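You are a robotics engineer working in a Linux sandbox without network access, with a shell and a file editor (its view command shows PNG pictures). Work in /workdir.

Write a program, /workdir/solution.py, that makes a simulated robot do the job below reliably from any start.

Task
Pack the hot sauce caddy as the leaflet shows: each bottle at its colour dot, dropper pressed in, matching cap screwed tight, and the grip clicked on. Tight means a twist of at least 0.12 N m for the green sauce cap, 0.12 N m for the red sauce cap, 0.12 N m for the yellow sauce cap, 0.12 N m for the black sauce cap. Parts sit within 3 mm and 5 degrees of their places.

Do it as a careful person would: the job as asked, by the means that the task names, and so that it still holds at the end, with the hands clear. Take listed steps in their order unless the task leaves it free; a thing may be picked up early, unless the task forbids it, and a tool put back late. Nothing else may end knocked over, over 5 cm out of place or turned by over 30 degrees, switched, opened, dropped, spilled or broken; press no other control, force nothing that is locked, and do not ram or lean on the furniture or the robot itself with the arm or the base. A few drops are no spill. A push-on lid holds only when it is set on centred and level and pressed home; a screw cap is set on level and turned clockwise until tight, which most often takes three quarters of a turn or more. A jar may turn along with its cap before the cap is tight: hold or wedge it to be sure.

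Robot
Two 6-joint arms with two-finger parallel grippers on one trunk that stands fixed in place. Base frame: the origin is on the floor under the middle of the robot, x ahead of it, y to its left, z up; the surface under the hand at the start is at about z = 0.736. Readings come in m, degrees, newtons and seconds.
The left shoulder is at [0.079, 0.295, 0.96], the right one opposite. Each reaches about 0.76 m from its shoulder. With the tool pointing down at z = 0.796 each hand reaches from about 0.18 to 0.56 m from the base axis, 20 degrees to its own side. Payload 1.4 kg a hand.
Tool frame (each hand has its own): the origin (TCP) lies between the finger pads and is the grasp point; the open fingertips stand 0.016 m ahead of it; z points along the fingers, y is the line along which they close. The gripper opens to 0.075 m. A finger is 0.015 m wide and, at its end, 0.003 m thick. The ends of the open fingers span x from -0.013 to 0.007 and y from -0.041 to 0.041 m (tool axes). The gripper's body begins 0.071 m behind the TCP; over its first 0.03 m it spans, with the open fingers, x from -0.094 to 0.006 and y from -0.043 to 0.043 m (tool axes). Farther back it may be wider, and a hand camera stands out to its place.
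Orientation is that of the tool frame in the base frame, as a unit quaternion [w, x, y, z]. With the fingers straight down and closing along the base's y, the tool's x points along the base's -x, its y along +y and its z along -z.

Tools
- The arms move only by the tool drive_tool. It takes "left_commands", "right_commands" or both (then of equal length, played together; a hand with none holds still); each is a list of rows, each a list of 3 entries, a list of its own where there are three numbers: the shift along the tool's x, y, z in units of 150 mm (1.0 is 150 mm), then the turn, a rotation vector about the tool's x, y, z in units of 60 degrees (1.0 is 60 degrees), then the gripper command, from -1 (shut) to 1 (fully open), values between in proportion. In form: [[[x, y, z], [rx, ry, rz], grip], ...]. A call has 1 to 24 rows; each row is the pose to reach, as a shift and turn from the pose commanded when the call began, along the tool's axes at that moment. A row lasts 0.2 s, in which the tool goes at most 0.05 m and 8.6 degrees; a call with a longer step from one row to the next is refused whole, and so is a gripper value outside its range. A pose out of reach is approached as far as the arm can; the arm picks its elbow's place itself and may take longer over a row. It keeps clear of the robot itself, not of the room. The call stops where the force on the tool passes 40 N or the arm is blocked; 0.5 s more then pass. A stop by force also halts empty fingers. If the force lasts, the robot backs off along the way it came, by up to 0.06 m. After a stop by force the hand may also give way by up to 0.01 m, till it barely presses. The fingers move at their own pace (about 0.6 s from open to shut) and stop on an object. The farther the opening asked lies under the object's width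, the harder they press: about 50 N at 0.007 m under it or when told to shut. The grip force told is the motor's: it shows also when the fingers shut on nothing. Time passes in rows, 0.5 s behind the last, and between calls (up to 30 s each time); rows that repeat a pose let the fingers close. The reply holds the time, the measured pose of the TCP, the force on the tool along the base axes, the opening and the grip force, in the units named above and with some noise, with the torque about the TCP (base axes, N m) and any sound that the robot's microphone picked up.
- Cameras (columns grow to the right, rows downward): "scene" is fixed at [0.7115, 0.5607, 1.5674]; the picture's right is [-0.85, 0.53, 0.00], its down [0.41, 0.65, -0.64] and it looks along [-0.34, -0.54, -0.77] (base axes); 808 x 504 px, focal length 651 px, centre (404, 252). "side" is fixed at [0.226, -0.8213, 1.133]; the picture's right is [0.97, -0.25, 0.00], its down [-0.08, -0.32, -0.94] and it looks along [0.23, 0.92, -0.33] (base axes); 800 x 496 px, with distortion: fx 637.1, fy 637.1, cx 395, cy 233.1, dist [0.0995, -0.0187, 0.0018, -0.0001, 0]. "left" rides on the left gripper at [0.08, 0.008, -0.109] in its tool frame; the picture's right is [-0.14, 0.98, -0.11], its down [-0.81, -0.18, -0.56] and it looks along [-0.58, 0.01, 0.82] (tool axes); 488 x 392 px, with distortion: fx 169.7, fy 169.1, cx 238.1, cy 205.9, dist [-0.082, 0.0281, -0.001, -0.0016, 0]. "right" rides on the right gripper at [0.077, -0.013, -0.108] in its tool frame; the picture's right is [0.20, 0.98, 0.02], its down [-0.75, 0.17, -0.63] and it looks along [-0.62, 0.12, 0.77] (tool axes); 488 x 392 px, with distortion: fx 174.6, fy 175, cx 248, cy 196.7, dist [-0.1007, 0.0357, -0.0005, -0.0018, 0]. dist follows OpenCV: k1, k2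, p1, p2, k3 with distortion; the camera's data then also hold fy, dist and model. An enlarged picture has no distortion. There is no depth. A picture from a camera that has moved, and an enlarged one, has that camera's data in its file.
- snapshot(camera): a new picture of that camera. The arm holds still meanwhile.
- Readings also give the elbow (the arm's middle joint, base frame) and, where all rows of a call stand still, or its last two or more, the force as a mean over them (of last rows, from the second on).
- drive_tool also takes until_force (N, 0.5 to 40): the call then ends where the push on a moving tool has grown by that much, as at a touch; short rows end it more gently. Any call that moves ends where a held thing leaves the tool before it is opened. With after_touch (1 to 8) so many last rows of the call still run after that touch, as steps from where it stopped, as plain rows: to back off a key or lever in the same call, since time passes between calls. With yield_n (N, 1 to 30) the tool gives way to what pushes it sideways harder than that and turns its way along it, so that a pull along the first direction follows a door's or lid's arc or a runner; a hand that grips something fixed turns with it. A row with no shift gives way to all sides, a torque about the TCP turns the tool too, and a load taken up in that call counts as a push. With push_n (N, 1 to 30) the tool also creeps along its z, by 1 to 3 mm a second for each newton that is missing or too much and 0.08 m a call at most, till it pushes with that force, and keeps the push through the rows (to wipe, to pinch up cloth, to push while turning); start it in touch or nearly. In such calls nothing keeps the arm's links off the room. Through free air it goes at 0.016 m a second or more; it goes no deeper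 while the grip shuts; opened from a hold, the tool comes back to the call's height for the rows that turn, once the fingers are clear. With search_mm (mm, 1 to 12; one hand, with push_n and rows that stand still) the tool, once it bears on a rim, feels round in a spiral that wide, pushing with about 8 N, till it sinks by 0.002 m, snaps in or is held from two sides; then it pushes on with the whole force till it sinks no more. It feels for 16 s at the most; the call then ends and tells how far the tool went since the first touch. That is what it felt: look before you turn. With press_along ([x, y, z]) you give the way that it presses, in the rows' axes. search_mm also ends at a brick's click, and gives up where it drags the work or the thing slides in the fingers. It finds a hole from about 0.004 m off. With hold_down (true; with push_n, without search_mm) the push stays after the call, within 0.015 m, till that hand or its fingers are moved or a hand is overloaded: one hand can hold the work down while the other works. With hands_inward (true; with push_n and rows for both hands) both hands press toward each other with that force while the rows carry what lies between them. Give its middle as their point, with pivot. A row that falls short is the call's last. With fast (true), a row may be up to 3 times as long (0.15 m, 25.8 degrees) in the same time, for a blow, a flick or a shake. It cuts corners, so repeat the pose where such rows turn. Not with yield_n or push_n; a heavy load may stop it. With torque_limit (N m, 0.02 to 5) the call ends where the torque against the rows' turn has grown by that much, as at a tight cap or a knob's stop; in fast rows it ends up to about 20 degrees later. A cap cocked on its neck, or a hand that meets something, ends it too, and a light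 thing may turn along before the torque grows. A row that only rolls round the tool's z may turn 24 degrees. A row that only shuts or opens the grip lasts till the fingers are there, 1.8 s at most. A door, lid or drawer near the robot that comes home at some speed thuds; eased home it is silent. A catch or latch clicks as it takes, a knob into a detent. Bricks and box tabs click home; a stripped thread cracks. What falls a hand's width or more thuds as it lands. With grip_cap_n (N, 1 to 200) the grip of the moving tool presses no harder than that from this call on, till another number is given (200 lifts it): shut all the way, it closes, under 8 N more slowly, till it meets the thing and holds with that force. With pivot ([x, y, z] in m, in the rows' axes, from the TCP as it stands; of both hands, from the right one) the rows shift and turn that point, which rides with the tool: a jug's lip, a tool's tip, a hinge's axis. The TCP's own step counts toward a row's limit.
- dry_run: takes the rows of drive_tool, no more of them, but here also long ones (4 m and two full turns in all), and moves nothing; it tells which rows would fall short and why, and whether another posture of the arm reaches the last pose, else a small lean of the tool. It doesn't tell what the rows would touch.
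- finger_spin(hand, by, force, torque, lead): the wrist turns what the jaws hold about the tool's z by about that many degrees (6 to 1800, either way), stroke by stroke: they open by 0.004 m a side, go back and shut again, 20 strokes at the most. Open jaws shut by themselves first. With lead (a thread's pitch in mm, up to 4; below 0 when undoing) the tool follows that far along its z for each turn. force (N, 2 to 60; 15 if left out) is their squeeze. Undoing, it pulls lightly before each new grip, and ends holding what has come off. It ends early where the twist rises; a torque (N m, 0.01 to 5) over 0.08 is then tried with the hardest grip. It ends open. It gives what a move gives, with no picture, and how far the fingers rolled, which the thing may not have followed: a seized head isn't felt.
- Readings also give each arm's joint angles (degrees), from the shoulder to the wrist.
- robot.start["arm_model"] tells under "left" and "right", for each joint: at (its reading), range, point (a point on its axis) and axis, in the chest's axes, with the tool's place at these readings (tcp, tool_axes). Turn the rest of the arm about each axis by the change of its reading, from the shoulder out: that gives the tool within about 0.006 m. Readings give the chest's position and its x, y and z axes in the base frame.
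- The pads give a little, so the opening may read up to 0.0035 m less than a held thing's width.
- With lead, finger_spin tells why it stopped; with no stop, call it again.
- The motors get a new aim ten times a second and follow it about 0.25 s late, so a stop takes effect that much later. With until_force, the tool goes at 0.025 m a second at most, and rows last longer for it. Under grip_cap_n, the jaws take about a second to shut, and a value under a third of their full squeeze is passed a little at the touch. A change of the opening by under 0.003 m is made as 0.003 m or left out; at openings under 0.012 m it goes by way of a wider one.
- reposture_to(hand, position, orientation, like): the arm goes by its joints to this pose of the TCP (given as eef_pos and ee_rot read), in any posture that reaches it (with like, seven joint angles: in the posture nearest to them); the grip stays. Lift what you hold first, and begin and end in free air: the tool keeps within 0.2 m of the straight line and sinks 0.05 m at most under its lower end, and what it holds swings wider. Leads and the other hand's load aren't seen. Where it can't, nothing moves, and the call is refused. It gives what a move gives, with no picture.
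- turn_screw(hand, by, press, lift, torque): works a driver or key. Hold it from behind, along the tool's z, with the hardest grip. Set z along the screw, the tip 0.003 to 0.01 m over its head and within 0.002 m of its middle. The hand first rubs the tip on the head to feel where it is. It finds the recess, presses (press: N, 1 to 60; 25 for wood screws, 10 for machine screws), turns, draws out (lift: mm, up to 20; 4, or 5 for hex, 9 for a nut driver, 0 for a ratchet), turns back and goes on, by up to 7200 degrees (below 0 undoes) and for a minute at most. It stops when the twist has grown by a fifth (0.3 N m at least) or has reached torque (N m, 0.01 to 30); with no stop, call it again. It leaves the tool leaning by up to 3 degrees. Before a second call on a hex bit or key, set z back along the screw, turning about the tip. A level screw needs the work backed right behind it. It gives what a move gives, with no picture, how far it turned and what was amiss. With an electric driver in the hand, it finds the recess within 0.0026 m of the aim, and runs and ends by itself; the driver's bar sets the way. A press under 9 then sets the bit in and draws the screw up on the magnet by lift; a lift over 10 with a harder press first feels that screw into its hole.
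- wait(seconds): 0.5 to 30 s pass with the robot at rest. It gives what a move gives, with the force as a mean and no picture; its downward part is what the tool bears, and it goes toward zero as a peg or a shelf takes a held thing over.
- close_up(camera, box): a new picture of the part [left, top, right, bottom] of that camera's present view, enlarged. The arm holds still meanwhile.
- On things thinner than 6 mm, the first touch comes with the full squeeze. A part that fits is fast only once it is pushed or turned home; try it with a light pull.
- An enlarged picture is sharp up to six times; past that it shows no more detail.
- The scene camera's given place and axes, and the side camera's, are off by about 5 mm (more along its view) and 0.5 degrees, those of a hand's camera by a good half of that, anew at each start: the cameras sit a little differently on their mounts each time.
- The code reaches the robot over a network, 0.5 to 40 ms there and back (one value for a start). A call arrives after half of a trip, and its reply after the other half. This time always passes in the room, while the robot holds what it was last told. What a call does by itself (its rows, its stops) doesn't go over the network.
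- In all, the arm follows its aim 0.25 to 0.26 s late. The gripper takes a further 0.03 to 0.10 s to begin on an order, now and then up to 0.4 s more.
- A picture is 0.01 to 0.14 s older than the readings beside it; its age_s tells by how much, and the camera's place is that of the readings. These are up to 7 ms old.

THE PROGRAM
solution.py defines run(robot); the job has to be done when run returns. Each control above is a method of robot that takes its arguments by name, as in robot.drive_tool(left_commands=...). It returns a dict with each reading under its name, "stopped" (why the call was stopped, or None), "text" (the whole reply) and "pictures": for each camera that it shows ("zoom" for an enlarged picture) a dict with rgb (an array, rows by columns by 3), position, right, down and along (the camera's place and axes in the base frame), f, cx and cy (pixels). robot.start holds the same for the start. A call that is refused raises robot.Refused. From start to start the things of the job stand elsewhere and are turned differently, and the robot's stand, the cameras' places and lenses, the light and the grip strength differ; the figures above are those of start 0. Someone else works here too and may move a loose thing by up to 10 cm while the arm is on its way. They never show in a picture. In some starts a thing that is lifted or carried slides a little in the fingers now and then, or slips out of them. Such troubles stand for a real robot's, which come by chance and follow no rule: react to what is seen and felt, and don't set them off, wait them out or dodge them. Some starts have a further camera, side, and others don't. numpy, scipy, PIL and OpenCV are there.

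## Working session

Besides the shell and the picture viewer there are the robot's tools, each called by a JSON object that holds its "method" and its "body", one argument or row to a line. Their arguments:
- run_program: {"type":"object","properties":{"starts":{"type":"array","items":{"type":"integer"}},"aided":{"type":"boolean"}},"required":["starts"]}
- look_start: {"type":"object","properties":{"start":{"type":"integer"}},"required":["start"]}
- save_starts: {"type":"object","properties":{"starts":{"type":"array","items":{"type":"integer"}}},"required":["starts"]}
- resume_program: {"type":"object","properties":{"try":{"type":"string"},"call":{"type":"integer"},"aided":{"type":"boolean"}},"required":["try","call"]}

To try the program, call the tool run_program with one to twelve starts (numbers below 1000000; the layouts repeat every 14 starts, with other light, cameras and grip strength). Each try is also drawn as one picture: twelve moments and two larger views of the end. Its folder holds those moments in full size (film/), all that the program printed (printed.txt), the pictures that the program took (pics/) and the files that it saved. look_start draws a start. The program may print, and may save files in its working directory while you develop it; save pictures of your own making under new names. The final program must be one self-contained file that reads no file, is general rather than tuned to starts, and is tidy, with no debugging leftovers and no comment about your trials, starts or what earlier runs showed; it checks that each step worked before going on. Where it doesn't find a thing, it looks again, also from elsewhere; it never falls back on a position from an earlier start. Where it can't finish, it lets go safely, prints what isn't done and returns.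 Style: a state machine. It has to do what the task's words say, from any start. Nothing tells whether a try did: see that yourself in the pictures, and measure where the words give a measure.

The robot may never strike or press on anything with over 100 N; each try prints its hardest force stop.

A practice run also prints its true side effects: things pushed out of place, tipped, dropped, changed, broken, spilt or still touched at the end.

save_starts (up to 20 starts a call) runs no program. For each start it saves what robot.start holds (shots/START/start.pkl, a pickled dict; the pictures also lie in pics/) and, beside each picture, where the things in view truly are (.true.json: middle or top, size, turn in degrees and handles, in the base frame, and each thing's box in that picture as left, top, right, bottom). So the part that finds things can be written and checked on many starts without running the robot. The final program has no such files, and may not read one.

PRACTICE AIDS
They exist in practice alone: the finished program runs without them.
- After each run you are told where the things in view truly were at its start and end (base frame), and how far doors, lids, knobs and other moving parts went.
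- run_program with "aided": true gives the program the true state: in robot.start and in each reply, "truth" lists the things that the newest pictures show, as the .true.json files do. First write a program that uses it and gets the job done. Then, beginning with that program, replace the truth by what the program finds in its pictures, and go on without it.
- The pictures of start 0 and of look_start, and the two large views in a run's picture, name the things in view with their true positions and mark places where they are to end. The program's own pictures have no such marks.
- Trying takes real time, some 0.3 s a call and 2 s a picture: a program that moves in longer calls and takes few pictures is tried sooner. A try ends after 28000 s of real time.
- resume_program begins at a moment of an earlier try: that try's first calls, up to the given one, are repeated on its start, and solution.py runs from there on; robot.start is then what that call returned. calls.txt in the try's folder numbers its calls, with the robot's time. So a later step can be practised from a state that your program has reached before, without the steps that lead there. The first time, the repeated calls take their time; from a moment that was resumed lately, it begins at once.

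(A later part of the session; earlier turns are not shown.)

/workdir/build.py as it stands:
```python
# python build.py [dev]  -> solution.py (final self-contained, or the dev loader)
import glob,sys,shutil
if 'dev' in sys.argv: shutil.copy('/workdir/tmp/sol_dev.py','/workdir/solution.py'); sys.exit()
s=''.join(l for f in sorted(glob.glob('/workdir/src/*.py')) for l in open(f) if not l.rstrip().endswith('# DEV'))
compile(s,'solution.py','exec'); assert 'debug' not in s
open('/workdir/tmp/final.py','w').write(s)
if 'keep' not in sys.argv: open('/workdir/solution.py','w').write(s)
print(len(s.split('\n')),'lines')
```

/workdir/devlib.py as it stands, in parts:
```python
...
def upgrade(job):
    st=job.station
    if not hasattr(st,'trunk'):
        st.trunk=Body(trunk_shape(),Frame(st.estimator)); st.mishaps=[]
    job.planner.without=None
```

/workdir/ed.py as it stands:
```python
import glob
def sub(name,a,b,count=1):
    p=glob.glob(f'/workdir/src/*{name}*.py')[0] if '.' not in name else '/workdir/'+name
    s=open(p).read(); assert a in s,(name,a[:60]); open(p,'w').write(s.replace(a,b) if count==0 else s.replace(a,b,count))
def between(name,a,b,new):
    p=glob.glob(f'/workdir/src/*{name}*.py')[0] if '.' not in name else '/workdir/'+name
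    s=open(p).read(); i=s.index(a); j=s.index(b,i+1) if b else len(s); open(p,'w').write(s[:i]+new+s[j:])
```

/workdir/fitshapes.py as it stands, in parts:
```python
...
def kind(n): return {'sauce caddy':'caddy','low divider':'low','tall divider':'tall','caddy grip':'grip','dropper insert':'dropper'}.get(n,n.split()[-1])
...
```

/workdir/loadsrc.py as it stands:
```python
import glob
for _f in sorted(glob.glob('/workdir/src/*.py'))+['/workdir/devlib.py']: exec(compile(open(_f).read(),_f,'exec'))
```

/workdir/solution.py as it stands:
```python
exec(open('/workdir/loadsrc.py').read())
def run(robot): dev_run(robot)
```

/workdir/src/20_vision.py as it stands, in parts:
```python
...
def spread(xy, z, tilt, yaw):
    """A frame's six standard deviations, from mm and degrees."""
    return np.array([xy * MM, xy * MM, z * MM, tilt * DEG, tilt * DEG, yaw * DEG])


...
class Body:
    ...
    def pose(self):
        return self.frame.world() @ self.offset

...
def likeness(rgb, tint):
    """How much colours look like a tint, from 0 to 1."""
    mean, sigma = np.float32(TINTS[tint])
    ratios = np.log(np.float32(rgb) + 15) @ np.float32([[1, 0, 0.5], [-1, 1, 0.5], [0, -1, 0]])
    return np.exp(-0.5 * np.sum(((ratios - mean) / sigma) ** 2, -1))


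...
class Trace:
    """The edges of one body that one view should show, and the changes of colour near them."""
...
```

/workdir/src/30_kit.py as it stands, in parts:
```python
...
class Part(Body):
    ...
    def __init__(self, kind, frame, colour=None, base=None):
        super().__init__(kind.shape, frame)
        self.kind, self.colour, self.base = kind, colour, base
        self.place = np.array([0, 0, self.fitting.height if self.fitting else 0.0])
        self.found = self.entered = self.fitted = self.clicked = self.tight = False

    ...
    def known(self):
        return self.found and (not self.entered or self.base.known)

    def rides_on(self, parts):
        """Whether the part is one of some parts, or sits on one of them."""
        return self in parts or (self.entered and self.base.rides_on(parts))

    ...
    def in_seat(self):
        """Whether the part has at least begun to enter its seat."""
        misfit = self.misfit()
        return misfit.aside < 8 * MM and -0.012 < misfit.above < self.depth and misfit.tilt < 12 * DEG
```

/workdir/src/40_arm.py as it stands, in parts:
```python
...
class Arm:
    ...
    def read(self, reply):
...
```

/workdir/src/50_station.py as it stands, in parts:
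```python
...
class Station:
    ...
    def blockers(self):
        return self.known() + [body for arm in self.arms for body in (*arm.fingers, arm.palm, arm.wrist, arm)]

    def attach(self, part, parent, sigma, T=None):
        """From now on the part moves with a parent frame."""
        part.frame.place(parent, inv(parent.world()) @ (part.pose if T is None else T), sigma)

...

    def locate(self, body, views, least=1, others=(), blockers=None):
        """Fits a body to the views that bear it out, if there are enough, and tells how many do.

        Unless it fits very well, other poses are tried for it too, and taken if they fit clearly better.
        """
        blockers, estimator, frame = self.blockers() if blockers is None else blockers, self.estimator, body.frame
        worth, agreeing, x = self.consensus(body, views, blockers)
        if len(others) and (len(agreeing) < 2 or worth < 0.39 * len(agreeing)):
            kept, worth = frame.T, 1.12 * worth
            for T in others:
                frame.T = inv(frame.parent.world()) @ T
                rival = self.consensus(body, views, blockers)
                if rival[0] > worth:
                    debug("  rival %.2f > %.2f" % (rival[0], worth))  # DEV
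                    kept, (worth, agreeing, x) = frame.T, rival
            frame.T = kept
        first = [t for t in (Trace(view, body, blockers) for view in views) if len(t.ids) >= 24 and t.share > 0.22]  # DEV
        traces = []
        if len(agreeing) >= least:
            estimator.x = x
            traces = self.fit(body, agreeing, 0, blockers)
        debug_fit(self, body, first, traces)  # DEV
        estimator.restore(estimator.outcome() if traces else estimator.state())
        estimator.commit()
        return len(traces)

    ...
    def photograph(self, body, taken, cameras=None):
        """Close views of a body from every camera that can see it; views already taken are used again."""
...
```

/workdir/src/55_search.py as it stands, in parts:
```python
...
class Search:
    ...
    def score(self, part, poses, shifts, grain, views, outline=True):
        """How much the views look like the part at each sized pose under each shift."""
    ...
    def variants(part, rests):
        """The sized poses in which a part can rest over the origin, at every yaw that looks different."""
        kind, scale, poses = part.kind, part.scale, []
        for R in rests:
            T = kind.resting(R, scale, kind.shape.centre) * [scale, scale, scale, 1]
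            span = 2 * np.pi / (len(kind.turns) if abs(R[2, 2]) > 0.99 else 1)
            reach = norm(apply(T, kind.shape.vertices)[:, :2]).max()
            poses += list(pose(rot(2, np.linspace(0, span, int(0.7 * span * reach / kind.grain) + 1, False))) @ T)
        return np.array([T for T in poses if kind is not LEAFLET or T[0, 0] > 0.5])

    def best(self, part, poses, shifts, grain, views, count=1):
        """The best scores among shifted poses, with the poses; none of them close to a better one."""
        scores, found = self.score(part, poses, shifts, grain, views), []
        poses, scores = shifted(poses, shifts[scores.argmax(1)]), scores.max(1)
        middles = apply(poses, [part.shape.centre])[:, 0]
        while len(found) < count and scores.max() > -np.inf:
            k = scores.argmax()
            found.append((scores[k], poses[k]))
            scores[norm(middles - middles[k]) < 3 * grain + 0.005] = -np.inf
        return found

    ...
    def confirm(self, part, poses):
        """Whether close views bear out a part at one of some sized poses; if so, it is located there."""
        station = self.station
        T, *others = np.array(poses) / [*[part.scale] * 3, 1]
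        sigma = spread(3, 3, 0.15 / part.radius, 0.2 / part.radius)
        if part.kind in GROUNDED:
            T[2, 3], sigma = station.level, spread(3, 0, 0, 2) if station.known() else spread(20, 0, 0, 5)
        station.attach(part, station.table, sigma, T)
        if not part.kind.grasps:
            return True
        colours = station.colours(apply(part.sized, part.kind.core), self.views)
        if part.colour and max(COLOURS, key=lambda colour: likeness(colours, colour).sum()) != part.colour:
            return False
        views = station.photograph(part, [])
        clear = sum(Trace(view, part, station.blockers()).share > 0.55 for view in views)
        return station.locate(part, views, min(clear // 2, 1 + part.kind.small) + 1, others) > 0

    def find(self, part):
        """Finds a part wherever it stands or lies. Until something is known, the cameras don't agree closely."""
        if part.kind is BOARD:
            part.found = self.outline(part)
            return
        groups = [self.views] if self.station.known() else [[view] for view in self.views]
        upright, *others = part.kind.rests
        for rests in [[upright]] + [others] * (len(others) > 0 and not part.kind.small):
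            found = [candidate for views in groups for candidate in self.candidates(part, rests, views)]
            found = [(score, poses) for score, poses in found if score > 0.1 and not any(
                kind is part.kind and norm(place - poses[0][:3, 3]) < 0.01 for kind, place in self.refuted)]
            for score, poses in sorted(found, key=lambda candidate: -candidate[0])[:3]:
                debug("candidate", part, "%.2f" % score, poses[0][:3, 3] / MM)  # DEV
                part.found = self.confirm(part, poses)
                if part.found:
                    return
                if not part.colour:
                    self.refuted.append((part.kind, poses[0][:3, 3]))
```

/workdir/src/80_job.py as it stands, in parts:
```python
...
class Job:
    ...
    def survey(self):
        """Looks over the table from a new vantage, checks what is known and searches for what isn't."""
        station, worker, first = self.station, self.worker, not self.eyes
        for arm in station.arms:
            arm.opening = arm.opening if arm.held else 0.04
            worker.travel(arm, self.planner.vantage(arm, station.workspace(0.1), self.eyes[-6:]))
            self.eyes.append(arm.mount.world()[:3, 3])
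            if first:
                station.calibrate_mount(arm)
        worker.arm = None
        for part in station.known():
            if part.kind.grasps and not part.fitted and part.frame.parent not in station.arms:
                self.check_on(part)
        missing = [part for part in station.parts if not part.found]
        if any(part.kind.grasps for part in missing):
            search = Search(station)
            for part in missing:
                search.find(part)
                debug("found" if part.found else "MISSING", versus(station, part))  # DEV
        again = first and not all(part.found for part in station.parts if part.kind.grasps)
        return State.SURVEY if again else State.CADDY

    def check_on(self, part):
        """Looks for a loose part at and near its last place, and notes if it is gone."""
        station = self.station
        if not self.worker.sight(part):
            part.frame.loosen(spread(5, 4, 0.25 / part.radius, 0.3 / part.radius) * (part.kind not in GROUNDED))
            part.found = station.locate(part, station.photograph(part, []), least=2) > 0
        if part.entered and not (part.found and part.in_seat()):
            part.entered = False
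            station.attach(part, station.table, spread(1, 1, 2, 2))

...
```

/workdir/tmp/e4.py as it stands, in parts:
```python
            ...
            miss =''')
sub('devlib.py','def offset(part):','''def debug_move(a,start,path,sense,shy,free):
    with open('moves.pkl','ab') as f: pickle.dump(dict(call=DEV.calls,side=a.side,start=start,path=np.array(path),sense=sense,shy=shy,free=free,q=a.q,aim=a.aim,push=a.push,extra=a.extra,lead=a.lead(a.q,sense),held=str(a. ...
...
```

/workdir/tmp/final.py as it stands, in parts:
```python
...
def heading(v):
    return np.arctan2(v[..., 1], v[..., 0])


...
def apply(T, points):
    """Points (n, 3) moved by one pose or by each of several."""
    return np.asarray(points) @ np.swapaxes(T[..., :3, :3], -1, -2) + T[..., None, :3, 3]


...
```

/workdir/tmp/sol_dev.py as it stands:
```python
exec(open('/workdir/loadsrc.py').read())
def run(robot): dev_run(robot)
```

```bash
cd /workdir && cat tmp/det.py; python - <<'E'
import glob,re,collections,numpy as np
D=collections.defaultdict(list)
for f in sorted(glob.glob('runs/032*/log.txt')+glob.glob('tmp/d*/log.txt')):
    L=open(f).read().split('\n')
    for a,b in zip(L,L[1:]):
        if '] found' in b and ' fit ' in a:
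            m=[float(x) for x in re.findall(r' (\d\.\d\d)/',a)]; k=re.sub(r'(green|red|yellow|black) ','',b.split('found ')[1].split(' [')[0])
            if m and 'board' not in k and 'leaf' not in k: D[k].append((round(np.mean(m),2),len(m)))
for k,v in D.items(): print(k,len(v),' '.join('%.2f/%d'%x for x in sorted(v)[:12]))
E
```

```text
exec(open('/workdir/loadsrc.py').read())
drop=sys.argv[1].split(',')
for s in map(int,sys.argv[2:]):
    os.system('rm -rf /workdir/tmp/d%d; mkdir /workdir/tmp/d%d'%(s,s)); os.chdir('/workdir/tmp/d%d'%s); DEV.log=None; DEV.n=DEV.calls=0
    job=replay(s,make=Job); st=job.station; [st.cameras.pop(n,0) for n in drop]; S=Search(st); o=[]; t0=time.time()
    for p in st.parts:
        S.find(p); debug(versus(st,p))
        if not p.found: o.append('MISSING %s'%p); continue
        if not p.kind.grasps: o.append('%s %s y%.0f'%(str(p)[:2],np.int32(p.pose[:2,3]/MM),heading(p.pose[:3,0])/DEG)+(' %s'%np.int32(np.diag(p.offset)[:2]*(268,218)) if p.kind is BOARD else '')); continue
        c=[t for t in DEV.truth if all(w in t['name'] for w in str(p).split())]; t=min(c,key=lambda t:norm(t['centre']-p.centre)); e=(p.centre-t['centre'])/MM; dt=tilt_of(p.pose)/DEG-t['tilt']
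        if p is st.caddy: e0=e
        if norm(e-e0)>6 or abs(dt)>3: o.append('%s %s t%.0f'%(p,e-e0,dt))
    print(s,'%.0fs'%(time.time()-t0),DEV.calls,e0,'|'.join(o)); [c.__dict__.pop('panorama') for c in st.cameras.values()]; DEV.calls=0; checkpoint(job,State.CADDY)
caddy 10 0.74/2 0.77/3 0.93/4 0.94/4 0.96/4 0.96/4 0.96/4 0.97/4 0.97/4 0.97/4
bottle 36 0.81/4 0.83/4 0.83/4 0.83/4 0.88/2 0.89/4 0.90/4 0.91/2 0.91/4 0.91/4 0.92/4 0.92/4
tall divider 14 0.66/1 0.67/1 0.67/1 0.75/3 0.85/3 0.85/4 0.86/3 0.86/4 0.87/1 0.89/4 0.89/4 0.91/4
low divider 9 0.82/4 0.83/4 0.84/4 0.84/4 0.84/4 0.85/4 0.85/4 0.88/2 0.94/4
grip 10 0.91/1 0.96/4 0.96/4 0.98/2 0.98/4 0.98/4 0.98/4 0.98/4 0.99/4 0.99/4
cap 37 0.65/1 0.88/3 0.93/3 0.93/4 0.94/3 0.94/4 0.95/3 0.95/4 0.95/4 0.95/4 0.95/4 0.95/4
dropper 37 0.66/3 0.83/2 0.86/3 0.87/2 0.88/2 0.89/2 0.90/3 0.90/4 0.92/2 0.92/2 0.92/2 0.92/4
```

```bash
cd /workdir && python - <<'E'
from ed import *
sub('50_station',"def locate(self, body, views, least=1, others=(), blockers=None):","def locate(self, body, views, least=1, others=(), blockers=None, standard=0.0):")
sub('50_station','''            traces = self.fit(body, agreeing, 0, blockers)
''','''            traces = self.fit(body, agreeing, 0, blockers)
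            traces = traces if sum(trace.merit - standard for trace in traces) > 0 else []
''')
sub('55_search','''        scores, found = self.score(part, poses, shifts, grain, views), []
''','''        load = [other for other in self.station.parts if other is part or other.rides_on([part]) and not other.kind.small]
        scores = np.mean([self.score(each, poses @ inv(part.sized) @ each.sized, shifts, grain, views) for each in load], 0)
''')
sub('55_search','''        middles = apply(poses, [part.shape.centre])[:, 0]
        while''','''        middles, found = apply(poses, [part.shape.centre])[:, 0], []
        while''')
sub('55_search','''at every yaw that looks different."""''','''at every yaw that looks different.

        Of yaws that look alike, it is the one nearest to the part's last.
        """''')
sub('55_search','''            poses += list(pose(rot(2, np.linspace(0, span, int(0.7 * span * reach / kind.grain) + 1, False))) @ T)
''','''            yaws = np.linspace(-span / 2, span / 2, int(0.7 * span * reach / kind.grain) + 1, False)
            poses += list(pose(rot(2, heading(part.pose[:3, 0]) + yaws)) @ T)
''')
between('55_search','''        if part.kind in GROUNDED:
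            T[2, 3]''','    def find','''        if part.kind in GROUNDED:
            T[2, 3], sigma = station.level, spread(3, 0, 0, 2) if station.known() else spread(20, 0, 0, 5)
            turned = heading((inv(part.pose) @ T)[:3, 0])
            others = [T @ pose(rot(2, -np.copysign(np.pi / 2, turned)))]
        standard, last = max((0.79 if station.known() else 0.85) - 0.03 * part.misses, 0.7), part.pose
        station.attach(part, station.table, sigma, T)
        part.found = True
        if part.colour:
            colours = station.colours(apply(part.sized, part.kind.core), self.views, part)
            part.found = max(COLOURS, key=lambda colour: likeness(colours, colour).sum()) == part.colour
        if part.found and part.kind.grasps:
            views = station.photograph(part, [])
            least = min(sum(Trace(view, part, station.blockers()).share > 0.55 for view in views) // 2, 1 + part.kind.small)
            part.found = station.locate(part, views, least + 1, others, standard=standard) > 0
        if not part.found:
            station.attach(part, station.table, sigma, last)

''')
sub('55_search','''"""Whether close views bear out a part at one of some sized poses; if so, it is located there."""''','''"""If close views bear out a part at one of some sized poses, it is found and located there."""''')
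between('55_search','''                part.found = self.confirm(part, poses)''',None,'''                self.confirm(part, poses)
                if part.found:
                    part.misses = 0
                    return
                if not part.colour:
                    self.refuted.append((part.kind, poses[0][:3, 3]))
        part.misses += 1
''')
sub('30_kit',"self.kind, self.colour, self.base = kind, colour, base","self.kind, self.colour, self.base, self.misses = kind, colour, base, 0")
sub('80_job','''            if part.kind.grasps and not part.fitted and part.frame.parent not in station.arms:
                self.check_on(part)
''','''            if part.kind.grasps and part.known and not (part.base and part.fitted) and part.frame.parent not in station.arms:
                self.check_on(part)
''')
sub('80_job','''        if part.entered and not (part.found and part.in_seat()):
''','''        if part is station.caddy and not part.found and not station.low.entered:
            part.fitted = False
        if part.entered and not (part.found and part.in_seat()):
''')
sub('devlib.py',"    job.planner.without=None\n","    job.planner.without=None\n    for p in st.parts: p.__dict__.setdefault('misses',0)\n")
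E
(python tmp/det.py - 0 1 2 3 4 5 6 > tmp/a.txt 2>&1 & python tmp/det.py - 7 8 9 10 11 12 > tmp/b.txt 2>&1; wait; cat tmp/a.txt tmp/b.txt); ls runs/032_start5/ck | tr '\n' ' '
```

```text
0 18s 63 [2.0 1.9 1.8] pa [ 544 -204] y15|bo [466 234] y0 [281 227]|le [706  46] y7
1 18s 63 [2.4 2.0 1.0] pa [ 517 -239] y-13|bo [496 202] y9 [306 235]|le [704 -96] y4
2 17s 61 [2.4 2.2 1.0] pa [ 426 -257] y-14|bo [447 190] y-16 [294 221]|le [ 632 -154] y-7
3 19s 62 [ 2.6 -3.6  2.3] pa [ 497 -172] y-9|bo [519 285] y-5 [274 232]|le [694  70] y4
4 20s 64 [0.3 4.6 1.1] pa [ 449 -264] y-2|bo [439 186] y14 [246 188]|le [630 -73] y2
5 20s 66 [-1.8  2.7  2.3] pa [ 482 -193] y8|bo [550 239] y-3 [305 194]|le [710  18] y0
6 18s 62 [ 3.0 -3.4 -0.1] pa [ 536 -182] y-10|bo [455 259] y21 [283 230]|le [706  28] y6
7 19s 63 [ 3.7 -0.3 -1.3] pa [ 477 -232] y4|bo [463 223] y6 [277 209]|le [676  45] y4
8 18s 61 [ 4.1  0.7 -0.7] pa [ 451 -322] y-6|bo [479 152] y-11 [288 204]|le [ 642 -197] y-6
9 21s 63 [ 5.1  2.6 -0.5] pa [ 477 -193] y-17|bo [489 261] y-5 [261 210]|le [698  15] y-4
10 26s 75 [0.4 1.9 3.0] pa [536 -75] y19|bo [508 403] y5 [361 220]|le [704 241] y4|MISSING dropper|dropper [ 1.3 -0.0  0.1] t5
11 22s 63 [ 4.2  2.8 -1.4] pa [ 461 -165] y10|bo [433 272] y5 [292 220]|le [614 105] y2
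12 19s 64 [1.7 0.5 1.2] pa [ 451 -317] y-15|bo [438 163] y1 [268 215]|le [ 652 -121] y-6
0000.pkl 0103.pkl 0138.pkl 0142.pkl 0205.pkl 0213.pkl 0271.pkl 0338.pkl 0408.pkl 0508.pkl 0535.pkl 0543.pkl 0580.pkl 0591.pkl 0617.pkl 0661.pkl 0686.pkl 0694.pkl 0735.pkl 0746.pkl 0754.pkl 0791.pkl 0802.pkl 0828.pkl 0869.pkl 0893.pkl 0901.pkl 0937.pkl 0948.pkl 0956.pkl 0996.pkl 
```

```bash
cd /workdir && rm -rf runs/03[0-4]*/pics runs/030*/fits; python build.py dev; df -h . | tail -1
```

```text
/dev/vda        252G  4.1G   78G   5% /
```

{"method": "run_program", "body": {
  "starts": [0,1,3,4,5,6,9,10,11,13],
  "aided": true
}}

```text
start 0: the program ran to its end; ended at 858 s after 2083 calls; force stops 0; side effects: sauce handle is still touched; picture: runs/035_start0/film.png
truly, at the start (base frame, m): sauce caddy middle [0.558, 0.03, 0.762], turned -17.0 degrees; low divider middle [0.569, -0.2, 0.767], turned 104.0 degrees; tall divider middle [0.617, -0.18, 0.829], turned 103.0 degrees; green sauce bottle middle [0.445, 0.283, 0.811], turned 23.0 degrees; red sauce bottle middle [0.43, 0.204, 0.811], turned 142.0 degrees; yellow sauce bottle middle [0.557, 0.163, 0.811], turned -61.0 degrees; black sauce bottle middle [0.575, 0.261, 0.811], turned 97.0 degrees; caddy grip middle [0.489, -0.159, 0.756], turned -138.0 degrees; dropper insert middle [0.422, -0.325, 0.744], turned -19.0 degrees; green sauce cap middle [0.352, 0.278, 0.76], turned -94.0 degrees; dropper insert middle [0.383, -0.286, 0.744], turned -66.0 degrees; red sauce cap middle [0.381, 0.375, 0.75], turned -63.0 degrees; dropper insert middle [0.552, -0.295, 0.753], turned -171.0 degrees; yellow sauce cap middle [0.368, 0.182, 0.76], turned -41.0 degrees; dropper insert middle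 [0.599, -0.323, 0.744], turned 120.0 degrees; black sauce cap middle [0.338, 0.138, 0.76], turned -128.0 degrees
truly, at the end (base frame, m): sauce caddy middle [0.28, -0.108, 0.734], turned -66.0 degrees; low divider middle [0.278, -0.108, 0.736], turned -135.0 degrees; tall divider middle [0.232, -0.112, 0.776], turned 114.0 degrees; green sauce bottle middle [0.445, 0.283, 0.811], turned 23.0 degrees; red sauce bottle middle [0.403, 0.086, 0.801], turned 134.0 degrees; yellow sauce bottle middle [0.557, 0.163, 0.811], turned -61.0 degrees; black sauce bottle middle [0.575, 0.261, 0.811], turned 97.0 degrees; caddy grip middle [0.489, -0.159, 0.756], turned -138.0 degrees; dropper insert middle [0.422, -0.325, 0.744], turned -19.0 degrees; green sauce cap middle [0.352, 0.278, 0.76], turned -94.0 degrees; dropper insert middle [0.383, -0.286, 0.744], turned -66.0 degrees; red sauce cap middle [0.381, 0.375, 0.75], turned -63.0 degrees; dropper insert middle [0.552, -0.295, 0.753], turned -171.0 degrees; yellow sauce cap middle [0.368, 0.182, 0.76], turned -41.0 degrees; dropper insert middle [0.599, -0.323, 0.744], turned 120.0 degrees; black sauce cap middle [0.338, 0.138, 0.76], turned -128.0 degrees
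BOTTLES: the caddy isn't where it was
BOTTLES: the red bottle can't be set down as it is held
BOTTLES: the caddy isn't where it was
BOTTLES: the caddy isn't where it was
BOTTLES: the caddy isn't where it was
CADDY: the caddy isn't in sight
CADDY: the caddy isn't in sight
CADDY: the caddy isn't in sight
CADDY: the caddy isn't in sight
CADDY: the caddy isn't in sight
CADDY: the caddy isn't in sight
CADDY: the caddy isn't in sight
CADDY: the caddy isn't in sight
CADDY: the caddy isn't in sight
CADDY: the caddy isn't in sight
CADDY: the caddy isn't in sight
CADDY: the caddy isn't in sight
CADDY: the caddy isn't in sight
CADDY: the caddy isn't in sight
CADDY: the caddy isn't in sight
Not done: green bottle, red bottle, yellow bottle, black bottle, grip, green cap, red cap, yellow cap, black cap, dropper, dropper, dropper, dropper

start 1: the program ran to its end; ended at 2106 s after 2400 calls; force stops 0; side effects: none; picture: runs/035_start1/film.png
truly, at the start (base frame, m): sauce caddy middle [0.594, -0.051, 0.766], turned -94.0 degrees; low divider middle [0.541, -0.249, 0.772], turned 77.0 degrees; tall divider middle [0.582, -0.276, 0.833], turned 76.0 degrees; green sauce bottle middle [0.49, 0.128, 0.815], turned 137.0 degrees; red sauce bottle middle [0.619, 0.187, 0.815], turned 132.0 degrees; yellow sauce bottle middle [0.468, 0.243, 0.815], turned -8.0 degrees; black sauce bottle middle [0.568, 0.28, 0.815], turned -179.0 degrees; caddy grip middle [0.475, -0.194, 0.761], turned 161.0 degrees; dropper insert middle [0.474, -0.31, 0.758], turned -35.0 degrees; green sauce cap middle [0.374, 0.137, 0.765], turned -177.0 degrees; dropper insert middle [0.608, -0.377, 0.75], turned -142.0 degrees; red sauce cap middle [0.37, 0.292, 0.765],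 turned -127.0 degrees; dropper insert middle [0.509, -0.399, 0.749], turned -166.0 degrees; yellow sauce cap middle [0.413, 0.105, 0.765], turned -81.0 degrees; dropper insert middle [0.38, -0.297, 0.758], turned 72.0 degrees; black sauce cap middle [0.433, 0.195, 0.765], turned 97.0 degrees
truly, at the end (base frame, m): sauce caddy middle [0.385, -0.029, 0.766], turned 0.0 degrees; low divider middle [0.384, -0.029, 0.769], turned 90.0 degrees; tall divider middle [0.384, -0.03, 0.83], turned -180.0 degrees; green sauce bottle middle [0.358, -0.056, 0.812], turned 56.0 degrees; red sauce bottle middle [0.415, -0.056, 0.812], turned 169.0 degrees; yellow sauce bottle middle [0.355, -0.005, 0.812], turned -74.0 degrees; black sauce bottle middle [0.412, -0.005, 0.812], turned 83.0 degrees; caddy grip middle [0.384, -0.03, 0.913], turned -180.0 degrees; dropper insert middle [0.355, -0.005, 0.88], turned 49.0 degrees; green sauce cap middle [0.358, -0.056, 0.877], turned -126.0 degrees; dropper insert middle [0.412, -0.005, 0.88], turned -80.0 degrees; red sauce cap middle [0.415, -0.056, 0.877], turned -133.0 degrees; dropper insert middle [0.358, -0.056, 0.88], turned -177.0 degrees; yellow sauce cap middle [0.355, -0.005, 0.877], turned -68.0 degrees; dropper insert middle [0.415, -0.056, 0.88], turned 34.0 degrees; black sauce cap middle [0.412, -0.005, 0.877], turned -144.0 degrees
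DIVIDERS: the low divider can't be set down as it is held
GRIP: the tall divider isn't where it was
The caddy is packed.

start 3: the program ran to its end; ended at 1945 s after 2033 calls; force stops 0; side effects: none; picture: runs/035_start3/film.png
truly, at the start (base frame, m): sauce caddy middle [0.524, 0.031, 0.76], turned -26.0 degrees; low divider middle [0.524, -0.172, 0.766], turned 81.0 degrees; tall divider middle [0.569, -0.164, 0.828], turned 83.0 degrees; green sauce bottle middle [0.513, 0.287, 0.81], turned 59.0 degrees; red sauce bottle middle [0.624, 0.279, 0.81], turned 135.0 degrees; yellow sauce bottle middle [0.584, 0.231, 0.81], turned 77.0 degrees; black sauce bottle middle [0.488, 0.204, 0.81], turned -177.0 degrees; caddy grip middle [0.452, -0.077, 0.755], turned 142.0 degrees; dropper insert middle [0.442, -0.253, 0.752], turned 44.0 degrees; green sauce cap middle [0.398, 0.306, 0.758], turned 20.0 degrees; dropper insert middle [0.364, -0.094, 0.742], turned 77.0 degrees; red sauce cap middle [0.483, 0.474, 0.748], turned 124.0 degrees; dropper insert middle [0.535, -0.289, 0.742], turned -43.0 degrees; yellow sauce cap middle [0.42, 0.226, 0.758], turned 83.0 degrees; dropper insert middle [0.633, -0.229, 0.742], turned 44.0 degrees; black sauce cap middle [0.413, 0.268, 0.758], turned -89.0 degrees
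truly, at the end (base frame, m): sauce caddy middle [0.398, 0.05, 0.76], turned -1.0 degrees; low divider middle [0.397, 0.05, 0.763], turned 89.0 degrees; tall divider middle [0.397, 0.05, 0.825], turned 180.0 degrees; green sauce bottle middle [0.367, 0.023, 0.807], turned -113.0 degrees; red sauce bottle middle [0.428, 0.021, 0.807], turned 172.0 degrees; yellow sauce bottle middle [0.369, 0.074, 0.807], turned 16.0 degrees; black sauce bottle middle [0.427, 0.077, 0.807], turned -58.0 degrees; caddy grip middle [0.451, -0.077, 0.755], turned 142.0 degrees; dropper insert middle [0.428, 0.021, 0.876], turned 87.0 degrees; green sauce cap middle [0.367, 0.023, 0.874], turned -27.0 degrees; dropper insert middle [0.367, 0.023, 0.876], turned 47.0 degrees; red sauce cap middle [0.573, 0.151, 0.748], turned 55.0 degrees; dropper insert middle [0.427, 0.077, 0.876], turned -44.0 degrees; yellow sauce cap middle [0.369, 0.074, 0.874], turned -19.0 degrees; black sauce cap middle [0.427, 0.077, 0.874], turned -149.0 degrees; divider board middle [0.494, -0.168, 0.746], turned -99.0 degrees
CAPS: the left arm was stopped: stopped in row 16 (left hand): the held thing left the tool; the commanded pose is now the measured one
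CAPS: no hand can move the red cap
CAPS: no hand can move the red cap
CAPS: no hand can move the red cap
CAPS: no hand can move the red cap
CAPS: no hand can move the red cap
CAPS: no hand can move the red cap
CAPS: the red cap has been tried too often
Not done: grip, red cap

start 4: the program ran to its end; ended at 1828 s after 2156 calls; force stops 0; side effects: none; picture: runs/035_start4/film.png
truly, at the start (base frame, m): sauce caddy middle [0.509, -0.038, 0.769], turned -178.0 degrees; low divider middle [0.481, -0.27, 0.775], turned 89.0 degrees; tall divider middle [0.556, -0.272, 0.845], turned 89.0 degrees; green sauce bottle middle [0.463, 0.162, 0.823], turned 142.0 degrees; red sauce bottle middle [0.532, 0.239, 0.823], turned -12.0 degrees; yellow sauce bottle middle [0.553, 0.172, 0.823], turned 111.0 degrees; black sauce bottle middle [0.41, 0.23, 0.823], turned 75.0 degrees; caddy grip middle [0.417, -0.257, 0.763], turned 114.0 degrees; dropper insert middle [0.522, -0.279, 0.759], turned 6.0 degrees; green sauce cap middle [0.351, 0.104, 0.765], turned -83.0 degrees; dropper insert middle [0.323, -0.268, 0.759], turned 117.0 degrees; red sauce cap middle [0.298, 0.329, 0.755], turned 18.0 degrees; dropper insert middle [0.379, -0.339, 0.759], turned 161.0 degrees; yellow sauce cap middle [0.295, 0.093, 0.755], turned 39.0 degrees; dropper insert middle [0.431, -0.161, 0.759], turned 145.0 degrees; black sauce cap middle [0.339, 0.18, 0.765], turned 150.0 degrees
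truly, at the end (base frame, m): sauce caddy middle [0.391, -0.048, 0.769], turned -180.0 degrees; low divider middle [0.391, -0.048, 0.772], turned 90.0 degrees; tall divider middle [0.391, -0.048, 0.841], turned -180.0 degrees; green sauce bottle middle [0.423, -0.018, 0.821], turned 56.0 degrees; red sauce bottle middle [0.358, -0.018, 0.821], turned -81.0 degrees; yellow sauce bottle middle [0.424, -0.078, 0.821], turned 96.0 degrees; black sauce bottle middle [0.36, -0.077, 0.821], turned 89.0 degrees; caddy grip middle [0.391, -0.048, 0.936], turned -180.0 degrees; dropper insert middle [0.36, -0.077, 0.898], turned -12.0 degrees; green sauce cap middle [0.423, -0.018, 0.895], turned -21.0 degrees; dropper insert middle [0.423, -0.018, 0.898], turned 65.0 degrees; red sauce cap middle [0.358, -0.018, 0.895], turned -3.0 degrees; dropper insert middle [0.424, -0.078, 0.898], turned 114.0 degrees; yellow sauce cap middle [0.424, -0.078, 0.895], turned 20.0 degrees; dropper insert middle [0.358, -0.018, 0.898], turned 148.0 degrees; black sauce cap middle [0.36, -0.077, 0.895], turned 119.0 degrees
CAPS: the red cap isn't where it was
The caddy is packed.

start 5: the program ran to its end; ended at 2563 s after 3206 calls; force stops 0; side effects: none; picture: runs/035_start5/film.png
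truly, at the start (base frame, m): sauce caddy middle [0.528, 0.037, 0.775], turned -79.0 degrees; low divider middle [0.516, -0.196, 0.78], turned 98.0 degrees; tall divider middle [0.567, -0.186, 0.849], turned 105.0 degrees; green sauce bottle middle [0.658, 0.291, 0.829], turned -67.0 degrees; red sauce bottle middle [0.581, 0.171, 0.829], turned 149.0 degrees; yellow sauce bottle middle [0.67, 0.166, 0.829], turned -131.0 degrees; black sauce bottle middle [0.528, 0.265, 0.829], turned 100.0 degrees; caddy grip middle [0.45, -0.224, 0.769], turned -115.0 degrees; dropper insert middle [0.561, -0.096, 0.765], turned 110.0 degrees; green sauce cap middle [0.358, 0.242, 0.76], turned -93.0 degrees; dropper insert middle [0.49, -0.34, 0.755], turned -64.0 degrees; red sauce cap middle [0.444, 0.432, 0.762], turned 7.0 degrees; dropper insert middle [0.487, -0.277, 0.765], turned -160.0 degrees; yellow sauce cap middle [0.455, 0.217, 0.772], turned -51.0 degrees; dropper insert middle [0.356, -0.258, 0.765], turned -99.0 degrees; black sauce cap middle [0.398, 0.281, 0.772], turned -123.0 degrees
truly, at the end (base frame, m): sauce caddy middle [0.392, -0.002, 0.775], turned 0.0 degrees; low divider middle [0.392, -0.002, 0.777], turned -90.0 degrees; tall divider middle [0.392, -0.002, 0.846], turned 180.0 degrees; green sauce bottle middle [0.358, -0.031, 0.826], turned -33.0 degrees; red sauce bottle middle [0.424, -0.033, 0.826], turned 158.0 degrees; yellow sauce bottle middle [0.363, 0.025, 0.826], turned 162.0 degrees; black sauce bottle middle [0.423, 0.026, 0.826], turned -5.0 degrees; caddy grip middle [0.392, -0.002, 0.939], turned 180.0 degrees; dropper insert middle [0.423, 0.026, 0.902], turned 147.0 degrees; green sauce cap middle [0.358, -0.031, 0.899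], turned -116.0 degrees; dropper insert middle [0.358, -0.031, 0.902], turned -62.0 degrees; red sauce cap middle [0.424, -0.033, 0.899], turned -20.0 degrees; dropper insert middle [0.363, 0.025, 0.902], turned 85.0 degrees; yellow sauce cap middle [0.363, 0.025, 0.899], turned 6.0 degrees; dropper insert middle [0.424, -0.033, 0.902], turned -107.0 degrees; black sauce cap middle [0.423, 0.026, 0.899], turned -143.0 degrees
DIVIDERS: the low divider is stuck on its way in
DROPPERS: the right arm was stopped: stopped in row 14 (right hand): the held thing left the tool; the commanded pose is now the measured one
DROPPERS: the dropper isn't where it was
CAPS: the hand doesn't get to the red cap
TIGHTEN: the hand doesn't get to the yellow bottle
BOTTLES: the yellow bottle has been tried too often
Not done: red bottle, yellow bottle

start 6: the program ran to its end; ended at 982 s after 1265 calls; force stops 0; side effects: none; picture: runs/035_start6/film.png
truly, at the start (base frame, m): sauce caddy middle [0.584, 0.091, 0.762], turned 101.0 degrees; low divider middle [0.541, -0.19, 0.767], turned 82.0 degrees; tall divider middle [0.628, -0.196, 0.829], turned 80.0 degrees; green sauce bottle middle [0.582, 0.273, 0.812], turned -27.0 degrees; red sauce bottle middle [0.433, 0.301, 0.812], turned 50.0 degrees; yellow sauce bottle middle [0.543, 0.209, 0.812], turned -117.0 degrees; black sauce bottle middle [0.539, 0.327, 0.812], turned -50.0 degrees; caddy grip middle [0.471, -0.155, 0.757], turned 97.0 degrees; dropper insert middle [0.561, -0.281, 0.754], turned -30.0 degrees; green sauce cap middle [0.346, 0.244, 0.761], turned -27.0 degrees; dropper insert middle [0.505, -0.305, 0.744], turned -103.0 degrees; red sauce cap middle [0.346, 0.406, 0.75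], turned 47.0 degrees; dropper insert middle [0.409, -0.173, 0.754], turned -115.0 degrees; yellow sauce cap middle [0.37, 0.155, 0.761], turned -82.0 degrees; dropper insert middle [0.478, -0.236, 0.754], turned 75.0 degrees; black sauce cap middle [0.356, 0.206, 0.761], turned -115.0 degrees
truly, at the end (base frame, m): sauce caddy middle [0.391, 0.02, 0.762], turned 6.0 degrees; low divider middle [0.391, 0.02, 0.764], turned 96.0 degrees; tall divider middle [0.391, 0.02, 0.826], turned -174.0 degrees; green sauce bottle middle [0.364, -0.009, 0.808], turned -116.0 degrees; red sauce bottle middle [0.423, -0.004, 0.808], turned -29.0 degrees; yellow sauce bottle middle [0.361, 0.043, 0.808], turned -176.0 degrees; black sauce bottle middle [0.416, 0.049, 0.808], turned -88.0 degrees; caddy grip middle [0.471, -0.155, 0.757], turned 97.0 degrees; dropper insert middle [0.563, -0.281, 0.754], turned -29.0 degrees; green sauce cap middle [0.346, 0.244, 0.761], turned -27.0 degrees; dropper insert middle [0.364, -0.009, 0.876], turned -158.0 degrees; red sauce cap middle [0.346, 0.406, 0.75], turned 47.0 degrees; dropper insert middle [0.361, 0.043, 0.876], turned -58.0 degrees; yellow sauce cap middle [0.37, 0.155, 0.761], turned -82.0 degrees; dropper insert middle [0.416, 0.049, 0.876], turned 113.0 degrees; black sauce cap middle [0.356, 0.206, 0.761], turned -115.0 degrees
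BOTTLES: the left arm was stopped: stopped in row 5 (left hand): the held thing left the tool; the commanded pose is now the measured one
DROPPERS: the hand doesn't get to the dropper
DROPPERS: the hand doesn't get to the dropper
DROPPERS: the hand doesn't get to the dropper
DROPPERS: the hand doesn't get to the dropper
DROPPERS: the hand doesn't get to the dropper
DROPPERS: the hand doesn't get to the dropper
DROPPERS: the hand doesn't get to the dropper
DROPPERS: the dropper has been tried too often
Not done: grip, green cap, red cap, yellow cap, black cap, dropper

start 9: the program ran to its end; ended at 1690 s after 1847 calls; force stops 0; side effects: none; picture: runs/035_start9/film.png
truly, at the start (base frame, m): sauce caddy middle [0.535, 0.013, 0.768], turned -17.0 degrees; low divider middle [0.503, -0.206, 0.773], turned 73.0 degrees; tall divider middle [0.574, -0.228, 0.842], turned 73.0 degrees; green sauce bottle middle [0.505, 0.201, 0.822], turned -142.0 degrees; red sauce bottle middle [0.583, 0.171, 0.822], turned -83.0 degrees; yellow sauce bottle middle [0.478, 0.303, 0.822], turned 110.0 degrees; black sauce bottle middle [0.582, 0.288, 0.822], turned 107.0 degrees; caddy grip middle [0.409, -0.189, 0.762], turned 47.0 degrees; dropper insert middle [0.4, -0.129, 0.758], turned -67.0 degrees; green sauce cap middle [0.407, 0.236, 0.765], turned -98.0 degrees; dropper insert middle [0.618, -0.203, 0.758], turned -54.0 degrees; red sauce cap middle [0.402, 0.411, 0.754], turned 162.0 degrees; dropper insert middle [0.451, -0.288, 0.758], turned 136.0 degrees; yellow sauce cap middle [0.372, 0.192, 0.765], turned 94.0 degrees; dropper insert middle [0.365, -0.258, 0.758], turned 92.0 degrees; black sauce cap middle [0.393, 0.308,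 0.765], turned -153.0 degrees
truly, at the end (base frame, m): sauce caddy middle [0.403, 0.027, 0.768], turned 9.0 degrees; low divider middle [0.403, 0.027, 0.77], turned 99.0 degrees; tall divider middle [0.404, 0.027, 0.839], turned 9.0 degrees; green sauce bottle middle [0.377, -0.008, 0.819], turned 145.0 degrees; red sauce bottle middle [0.44, 0.003, 0.819], turned -52.0 degrees; yellow sauce bottle middle [0.369, 0.052, 0.819], turned 30.0 degrees; black sauce bottle middle [0.432, 0.058, 0.819], turned 17.0 degrees; caddy grip middle [0.461, -0.136, 0.762], turned 47.0 degrees; dropper insert middle [0.369, 0.052, 0.895], turned -14.0 degrees; green sauce cap middle [0.407, 0.236, 0.765], turned -98.0 degrees; dropper insert middle [0.432, 0.058, 0.895], turned 31.0 degrees; red sauce cap middle [0.402, 0.411, 0.754], turned 162.0 degrees; dropper insert middle [0.44, 0.003, 0.895], turned -176.0 degrees; yellow sauce cap middle [0.369, 0.052, 0.897], turned -118.0 degrees; dropper insert middle [0.377, -0.008, 0.895], turned 120.0 degrees; black sauce cap middle [0.393, 0.308, 0.765], turned -153.0 degrees
DROPPERS: the dropper isn't where it was
TIGHTEN: the right arm was stopped: stopped in row 10 (right hand): the held thing left the tool; the commanded pose is now the measured one
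TIGHTEN: row 1 steps farther than a row can; nothing moved
BOTTLES: the hand doesn't get to the yellow bottle
BOTTLES: the hand doesn't get to the yellow bottle
BOTTLES: row 1 steps farther than a row can; nothing moved
BOTTLES: the fingers missed the yellow bottle
BOTTLES: the fingers missed the yellow bottle
BOTTLES: the hand doesn't get to the yellow bottle
RECOVER: row 1 steps farther than a row can; nothing moved
BOTTLES: the yellow bottle has been tried too often
Not done: yellow bottle, grip, green cap, red cap, yellow cap (not tight), black cap

start 10: the program ran to its end; ended at 907 s after 1460 calls; force stops 0; side effects: none; picture: runs/035_start10/film.png
truly, at the start (base frame, m): sauce caddy middle [0.512, 0.14, 0.774], turned 168.0 degrees; low divider middle [0.564, -0.069, 0.78], turned 110.0 degrees; tall divider middle [0.63, -0.045, 0.844], turned 110.0 degrees; green sauce bottle middle [0.568, 0.345, 0.826], turned 142.0 degrees; red sauce bottle middle [0.567, 0.424, 0.826], turned 114.0 degrees; yellow sauce bottle middle [0.456, 0.439, 0.826], turned -75.0 degrees; black sauce bottle middle [0.472, 0.321, 0.826], turned -104.0 degrees; caddy grip middle [0.481, -0.112, 0.769], turned -57.0 degrees; dropper insert middle [0.435, -0.059, 0.766], turned -170.0 degrees; green sauce cap middle [0.341, 0.333, 0.772], turned 126.0 degrees; dropper insert middle [0.532, -0.082, 0.765], turned 69.0 degrees; red sauce cap middle [0.36, 0.553, 0.762], turned 36.0 degrees; dropper insert middle [0.387, -0.023, 0.765], turned -25.0 degrees; yellow sauce cap middle [0.362, 0.297, 0.772], turned 19.0 degrees; black sauce cap middle [0.393, 0.407, 0.772], turned 157.0 degrees; bottle board middle [0.471, 0.4, 0.752], turned -85.0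 degrees
truly, at the end (base frame, m): sauce caddy middle [0.387, 0.102, 0.774], turned 180.0 degrees; low divider middle [0.387, 0.102, 0.777], turned 90.0 degrees; tall divider middle [0.388, 0.102, 0.841], turned 180.0 degrees; green sauce bottle middle [0.418, 0.13, 0.822], turned 28.0 degrees; red sauce bottle middle [0.358, 0.129, 0.822], turned 43.0 degrees; yellow sauce bottle middle [0.418, 0.075, 0.822], turned -170.0 degrees; black sauce bottle middle [0.357, 0.073, 0.822], turned 160.0 degrees; caddy grip middle [0.481, -0.112, 0.769], turned -57.0 degrees; dropper insert middle [0.357, 0.073, 0.894], turned -156.0 degrees; green sauce cap middle [0.341, 0.333, 0.772], turned 126.0 degrees; dropper insert middle [0.358, 0.129, 0.894], turned 76.0 degrees; red sauce cap middle [0.36, 0.553, 0.762], turned 36.0 degrees; dropper insert middle [0.418, 0.13, 0.894], turned -9.0 degrees; yellow sauce cap middle [0.362, 0.297, 0.772], turned 19.0 degrees; dropper insert middle [0.711, -0.054, 0.756], turned 111.0 degrees; black sauce cap middle [0.393, 0.407, 0.772], turned 157.0 degrees
DROPPERS: the dropper isn't where it was
DROPPERS: the fingers missed the dropper
DROPPERS: the dropper isn't in sight
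DROPPERS: the dropper isn't in sight
DROPPERS: the dropper isn't in sight
DROPPERS: the dropper isn't in sight
DROPPERS: the fingers missed the dropper
DROPPERS: the fingers missed the dropper
DROPPERS: the dropper has been tried too often
Not done: grip, green cap, red cap, yellow cap, black cap, dropper

start 11: the program ran to its end; ended at 2056 s after 2175 calls; force stops 0; side effects: none; picture: runs/035_start11/film.png
truly, at the start (base frame, m): sauce caddy middle [0.452, 0.043, 0.771], turned -5.0 degrees; low divider middle [0.486, -0.156, 0.776], turned 101.0 degrees; tall divider middle [0.534, -0.161, 0.841], turned 109.0 degrees; green sauce bottle middle [0.497, 0.26, 0.822], turned -138.0 degrees; red sauce bottle middle [0.442, 0.228, 0.822], turned 7.0 degrees; yellow sauce bottle middle [0.509, 0.339, 0.822], turned -63.0 degrees; black sauce bottle middle [0.434, 0.295, 0.822], turned -7.0 degrees; caddy grip middle [0.413, -0.134, 0.766], turned -19.0 degrees; dropper insert middle [0.45, -0.249, 0.762], turned 20.0 degrees; green sauce cap middle [0.39, 0.243, 0.769], turned -74.0 degrees; dropper insert middle [0.597, -0.189, 0.762], turned -102.0 degrees; red sauce cap middle [0.391, 0.4, 0.759], turned 129.0 degrees; dropper insert middle [0.32, -0.209, 0.754], turned -29.0 degrees; yellow sauce cap middle [0.312, 0.3, 0.769], turned 114.0 degrees; dropper insert middle [0.513, -0.313, 0.752], turned 151.0 degrees; black sauce cap middle [0.306, 0.201, 0.769], turned -81.0 degrees
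truly, at the end (base frame, m): sauce caddy middle [0.386, 0.024, 0.771], turned 1.0 degrees; low divider middle [0.386, 0.024, 0.773], turned 91.0 degrees; tall divider middle [0.386, 0.024, 0.838], turned -179.0 degrees; green sauce bottle middle [0.357, -0.004, 0.819], turned 125.0 degrees; red sauce bottle middle [0.418, -0.002, 0.819], turned -15.0 degrees; yellow sauce bottle middle [0.354, 0.05, 0.819], turned -136.0 degrees; black sauce bottle middle [0.416, 0.053, 0.819], turned 31.0 degrees; caddy grip middle [0.386, 0.024, 0.925], turned 1.0 degrees; dropper insert middle [0.418, -0.002, 0.89], turned 20.0 degrees; green sauce cap middle [0.357, -0.004, 0.888], turned 108.0 degrees; dropper insert middle [0.354, 0.05, 0.89], turned -94.0 degrees; red sauce cap middle [0.418, -0.002, 0.888], turned -115.0 degrees; dropper insert middle [0.416, 0.053, 0.89], turned 22.0 degrees; yellow sauce cap middle [0.354, 0.05, 0.888], turned -11.0 degrees; dropper insert middle [0.357, -0.004, 0.89], turned 142.0 degrees; black sauce cap middle [0.416, 0.053, 0.888], turned -105.0 degrees
The caddy is packed.

start 13: the program ran to its end; ended at 2011 s after 2174 calls; force stops 0; side effects: none; picture: runs/035_start13/film.png
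truly, at the start (base frame, m): sauce caddy middle [0.535, 0.033, 0.769], turned 113.0 degrees; low divider middle [0.494, -0.229, 0.775], turned 70.0 degrees; tall divider middle [0.558, -0.252, 0.837], turned 70.0 degrees; green sauce bottle middle [0.595, 0.328, 0.82], turned 117.0 degrees; red sauce bottle middle [0.607, 0.263, 0.82], turned -64.0 degrees; yellow sauce bottle middle [0.478, 0.288, 0.82], turned -119.0 degrees; black sauce bottle middle [0.538, 0.194, 0.82], turned 159.0 degrees; caddy grip middle [0.433, -0.187, 0.764], turned 54.0 degrees; dropper insert middle [0.424, -0.287, 0.761], turned 137.0 degrees; green sauce cap middle [0.426, 0.259, 0.767], turned -170.0 degrees; dropper insert middle [0.308, -0.319, 0.751], turned 35.0 degrees; red sauce cap middle [0.42, 0.446, 0.757], turned 170.0 degrees; dropper insert middle [0.355, -0.164, 0.761], turned 178.0 degrees; yellow sauce cap middle [0.336, 0.172, 0.757], turned -128.0 degrees; dropper insert middle [0.573, -0.305, 0.761], turned 158.0 degrees; black sauce cap middle [0.331, 0.264, 0.756], turned -76.0 degrees
truly, at the end (base frame, m): sauce caddy middle [0.386, 0.014, 0.769], turned 0.0 degrees; low divider middle [0.386, 0.014, 0.772], turned 90.0 degrees; tall divider middle [0.386, 0.014, 0.835], turned 0.0 degrees; green sauce bottle middle [0.357, -0.012, 0.816], turned -14.0 degrees; red sauce bottle middle [0.414, -0.011, 0.816], turned 48.0 degrees; yellow sauce bottle middle [0.357, 0.041, 0.816], turned -174.0 degrees; black sauce bottle middle [0.418, 0.04, 0.816], turned 58.0 degrees; caddy grip middle [0.386, 0.014, 0.92], turned 0.0 degrees; dropper insert middle [0.357, 0.041, 0.886], turned 175.0 degrees; green sauce cap middle [0.357, -0.012, 0.883], turned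 -157.0 degrees; dropper insert middle [0.414, -0.011, 0.886], turned -15.0 degrees; red sauce cap middle [0.414, -0.011, 0.883], turned 180.0 degrees; dropper insert middle [0.357, -0.012, 0.886], turned 146.0 degrees; yellow sauce cap middle [0.357, 0.041, 0.883], turned -72.0 degrees; black sauce cap middle [0.418, 0.04, 0.883], turned -14.0 degrees; divider board middle [0.467, -0.219, 0.755], turned -110.0 degrees
The caddy is packed.
```

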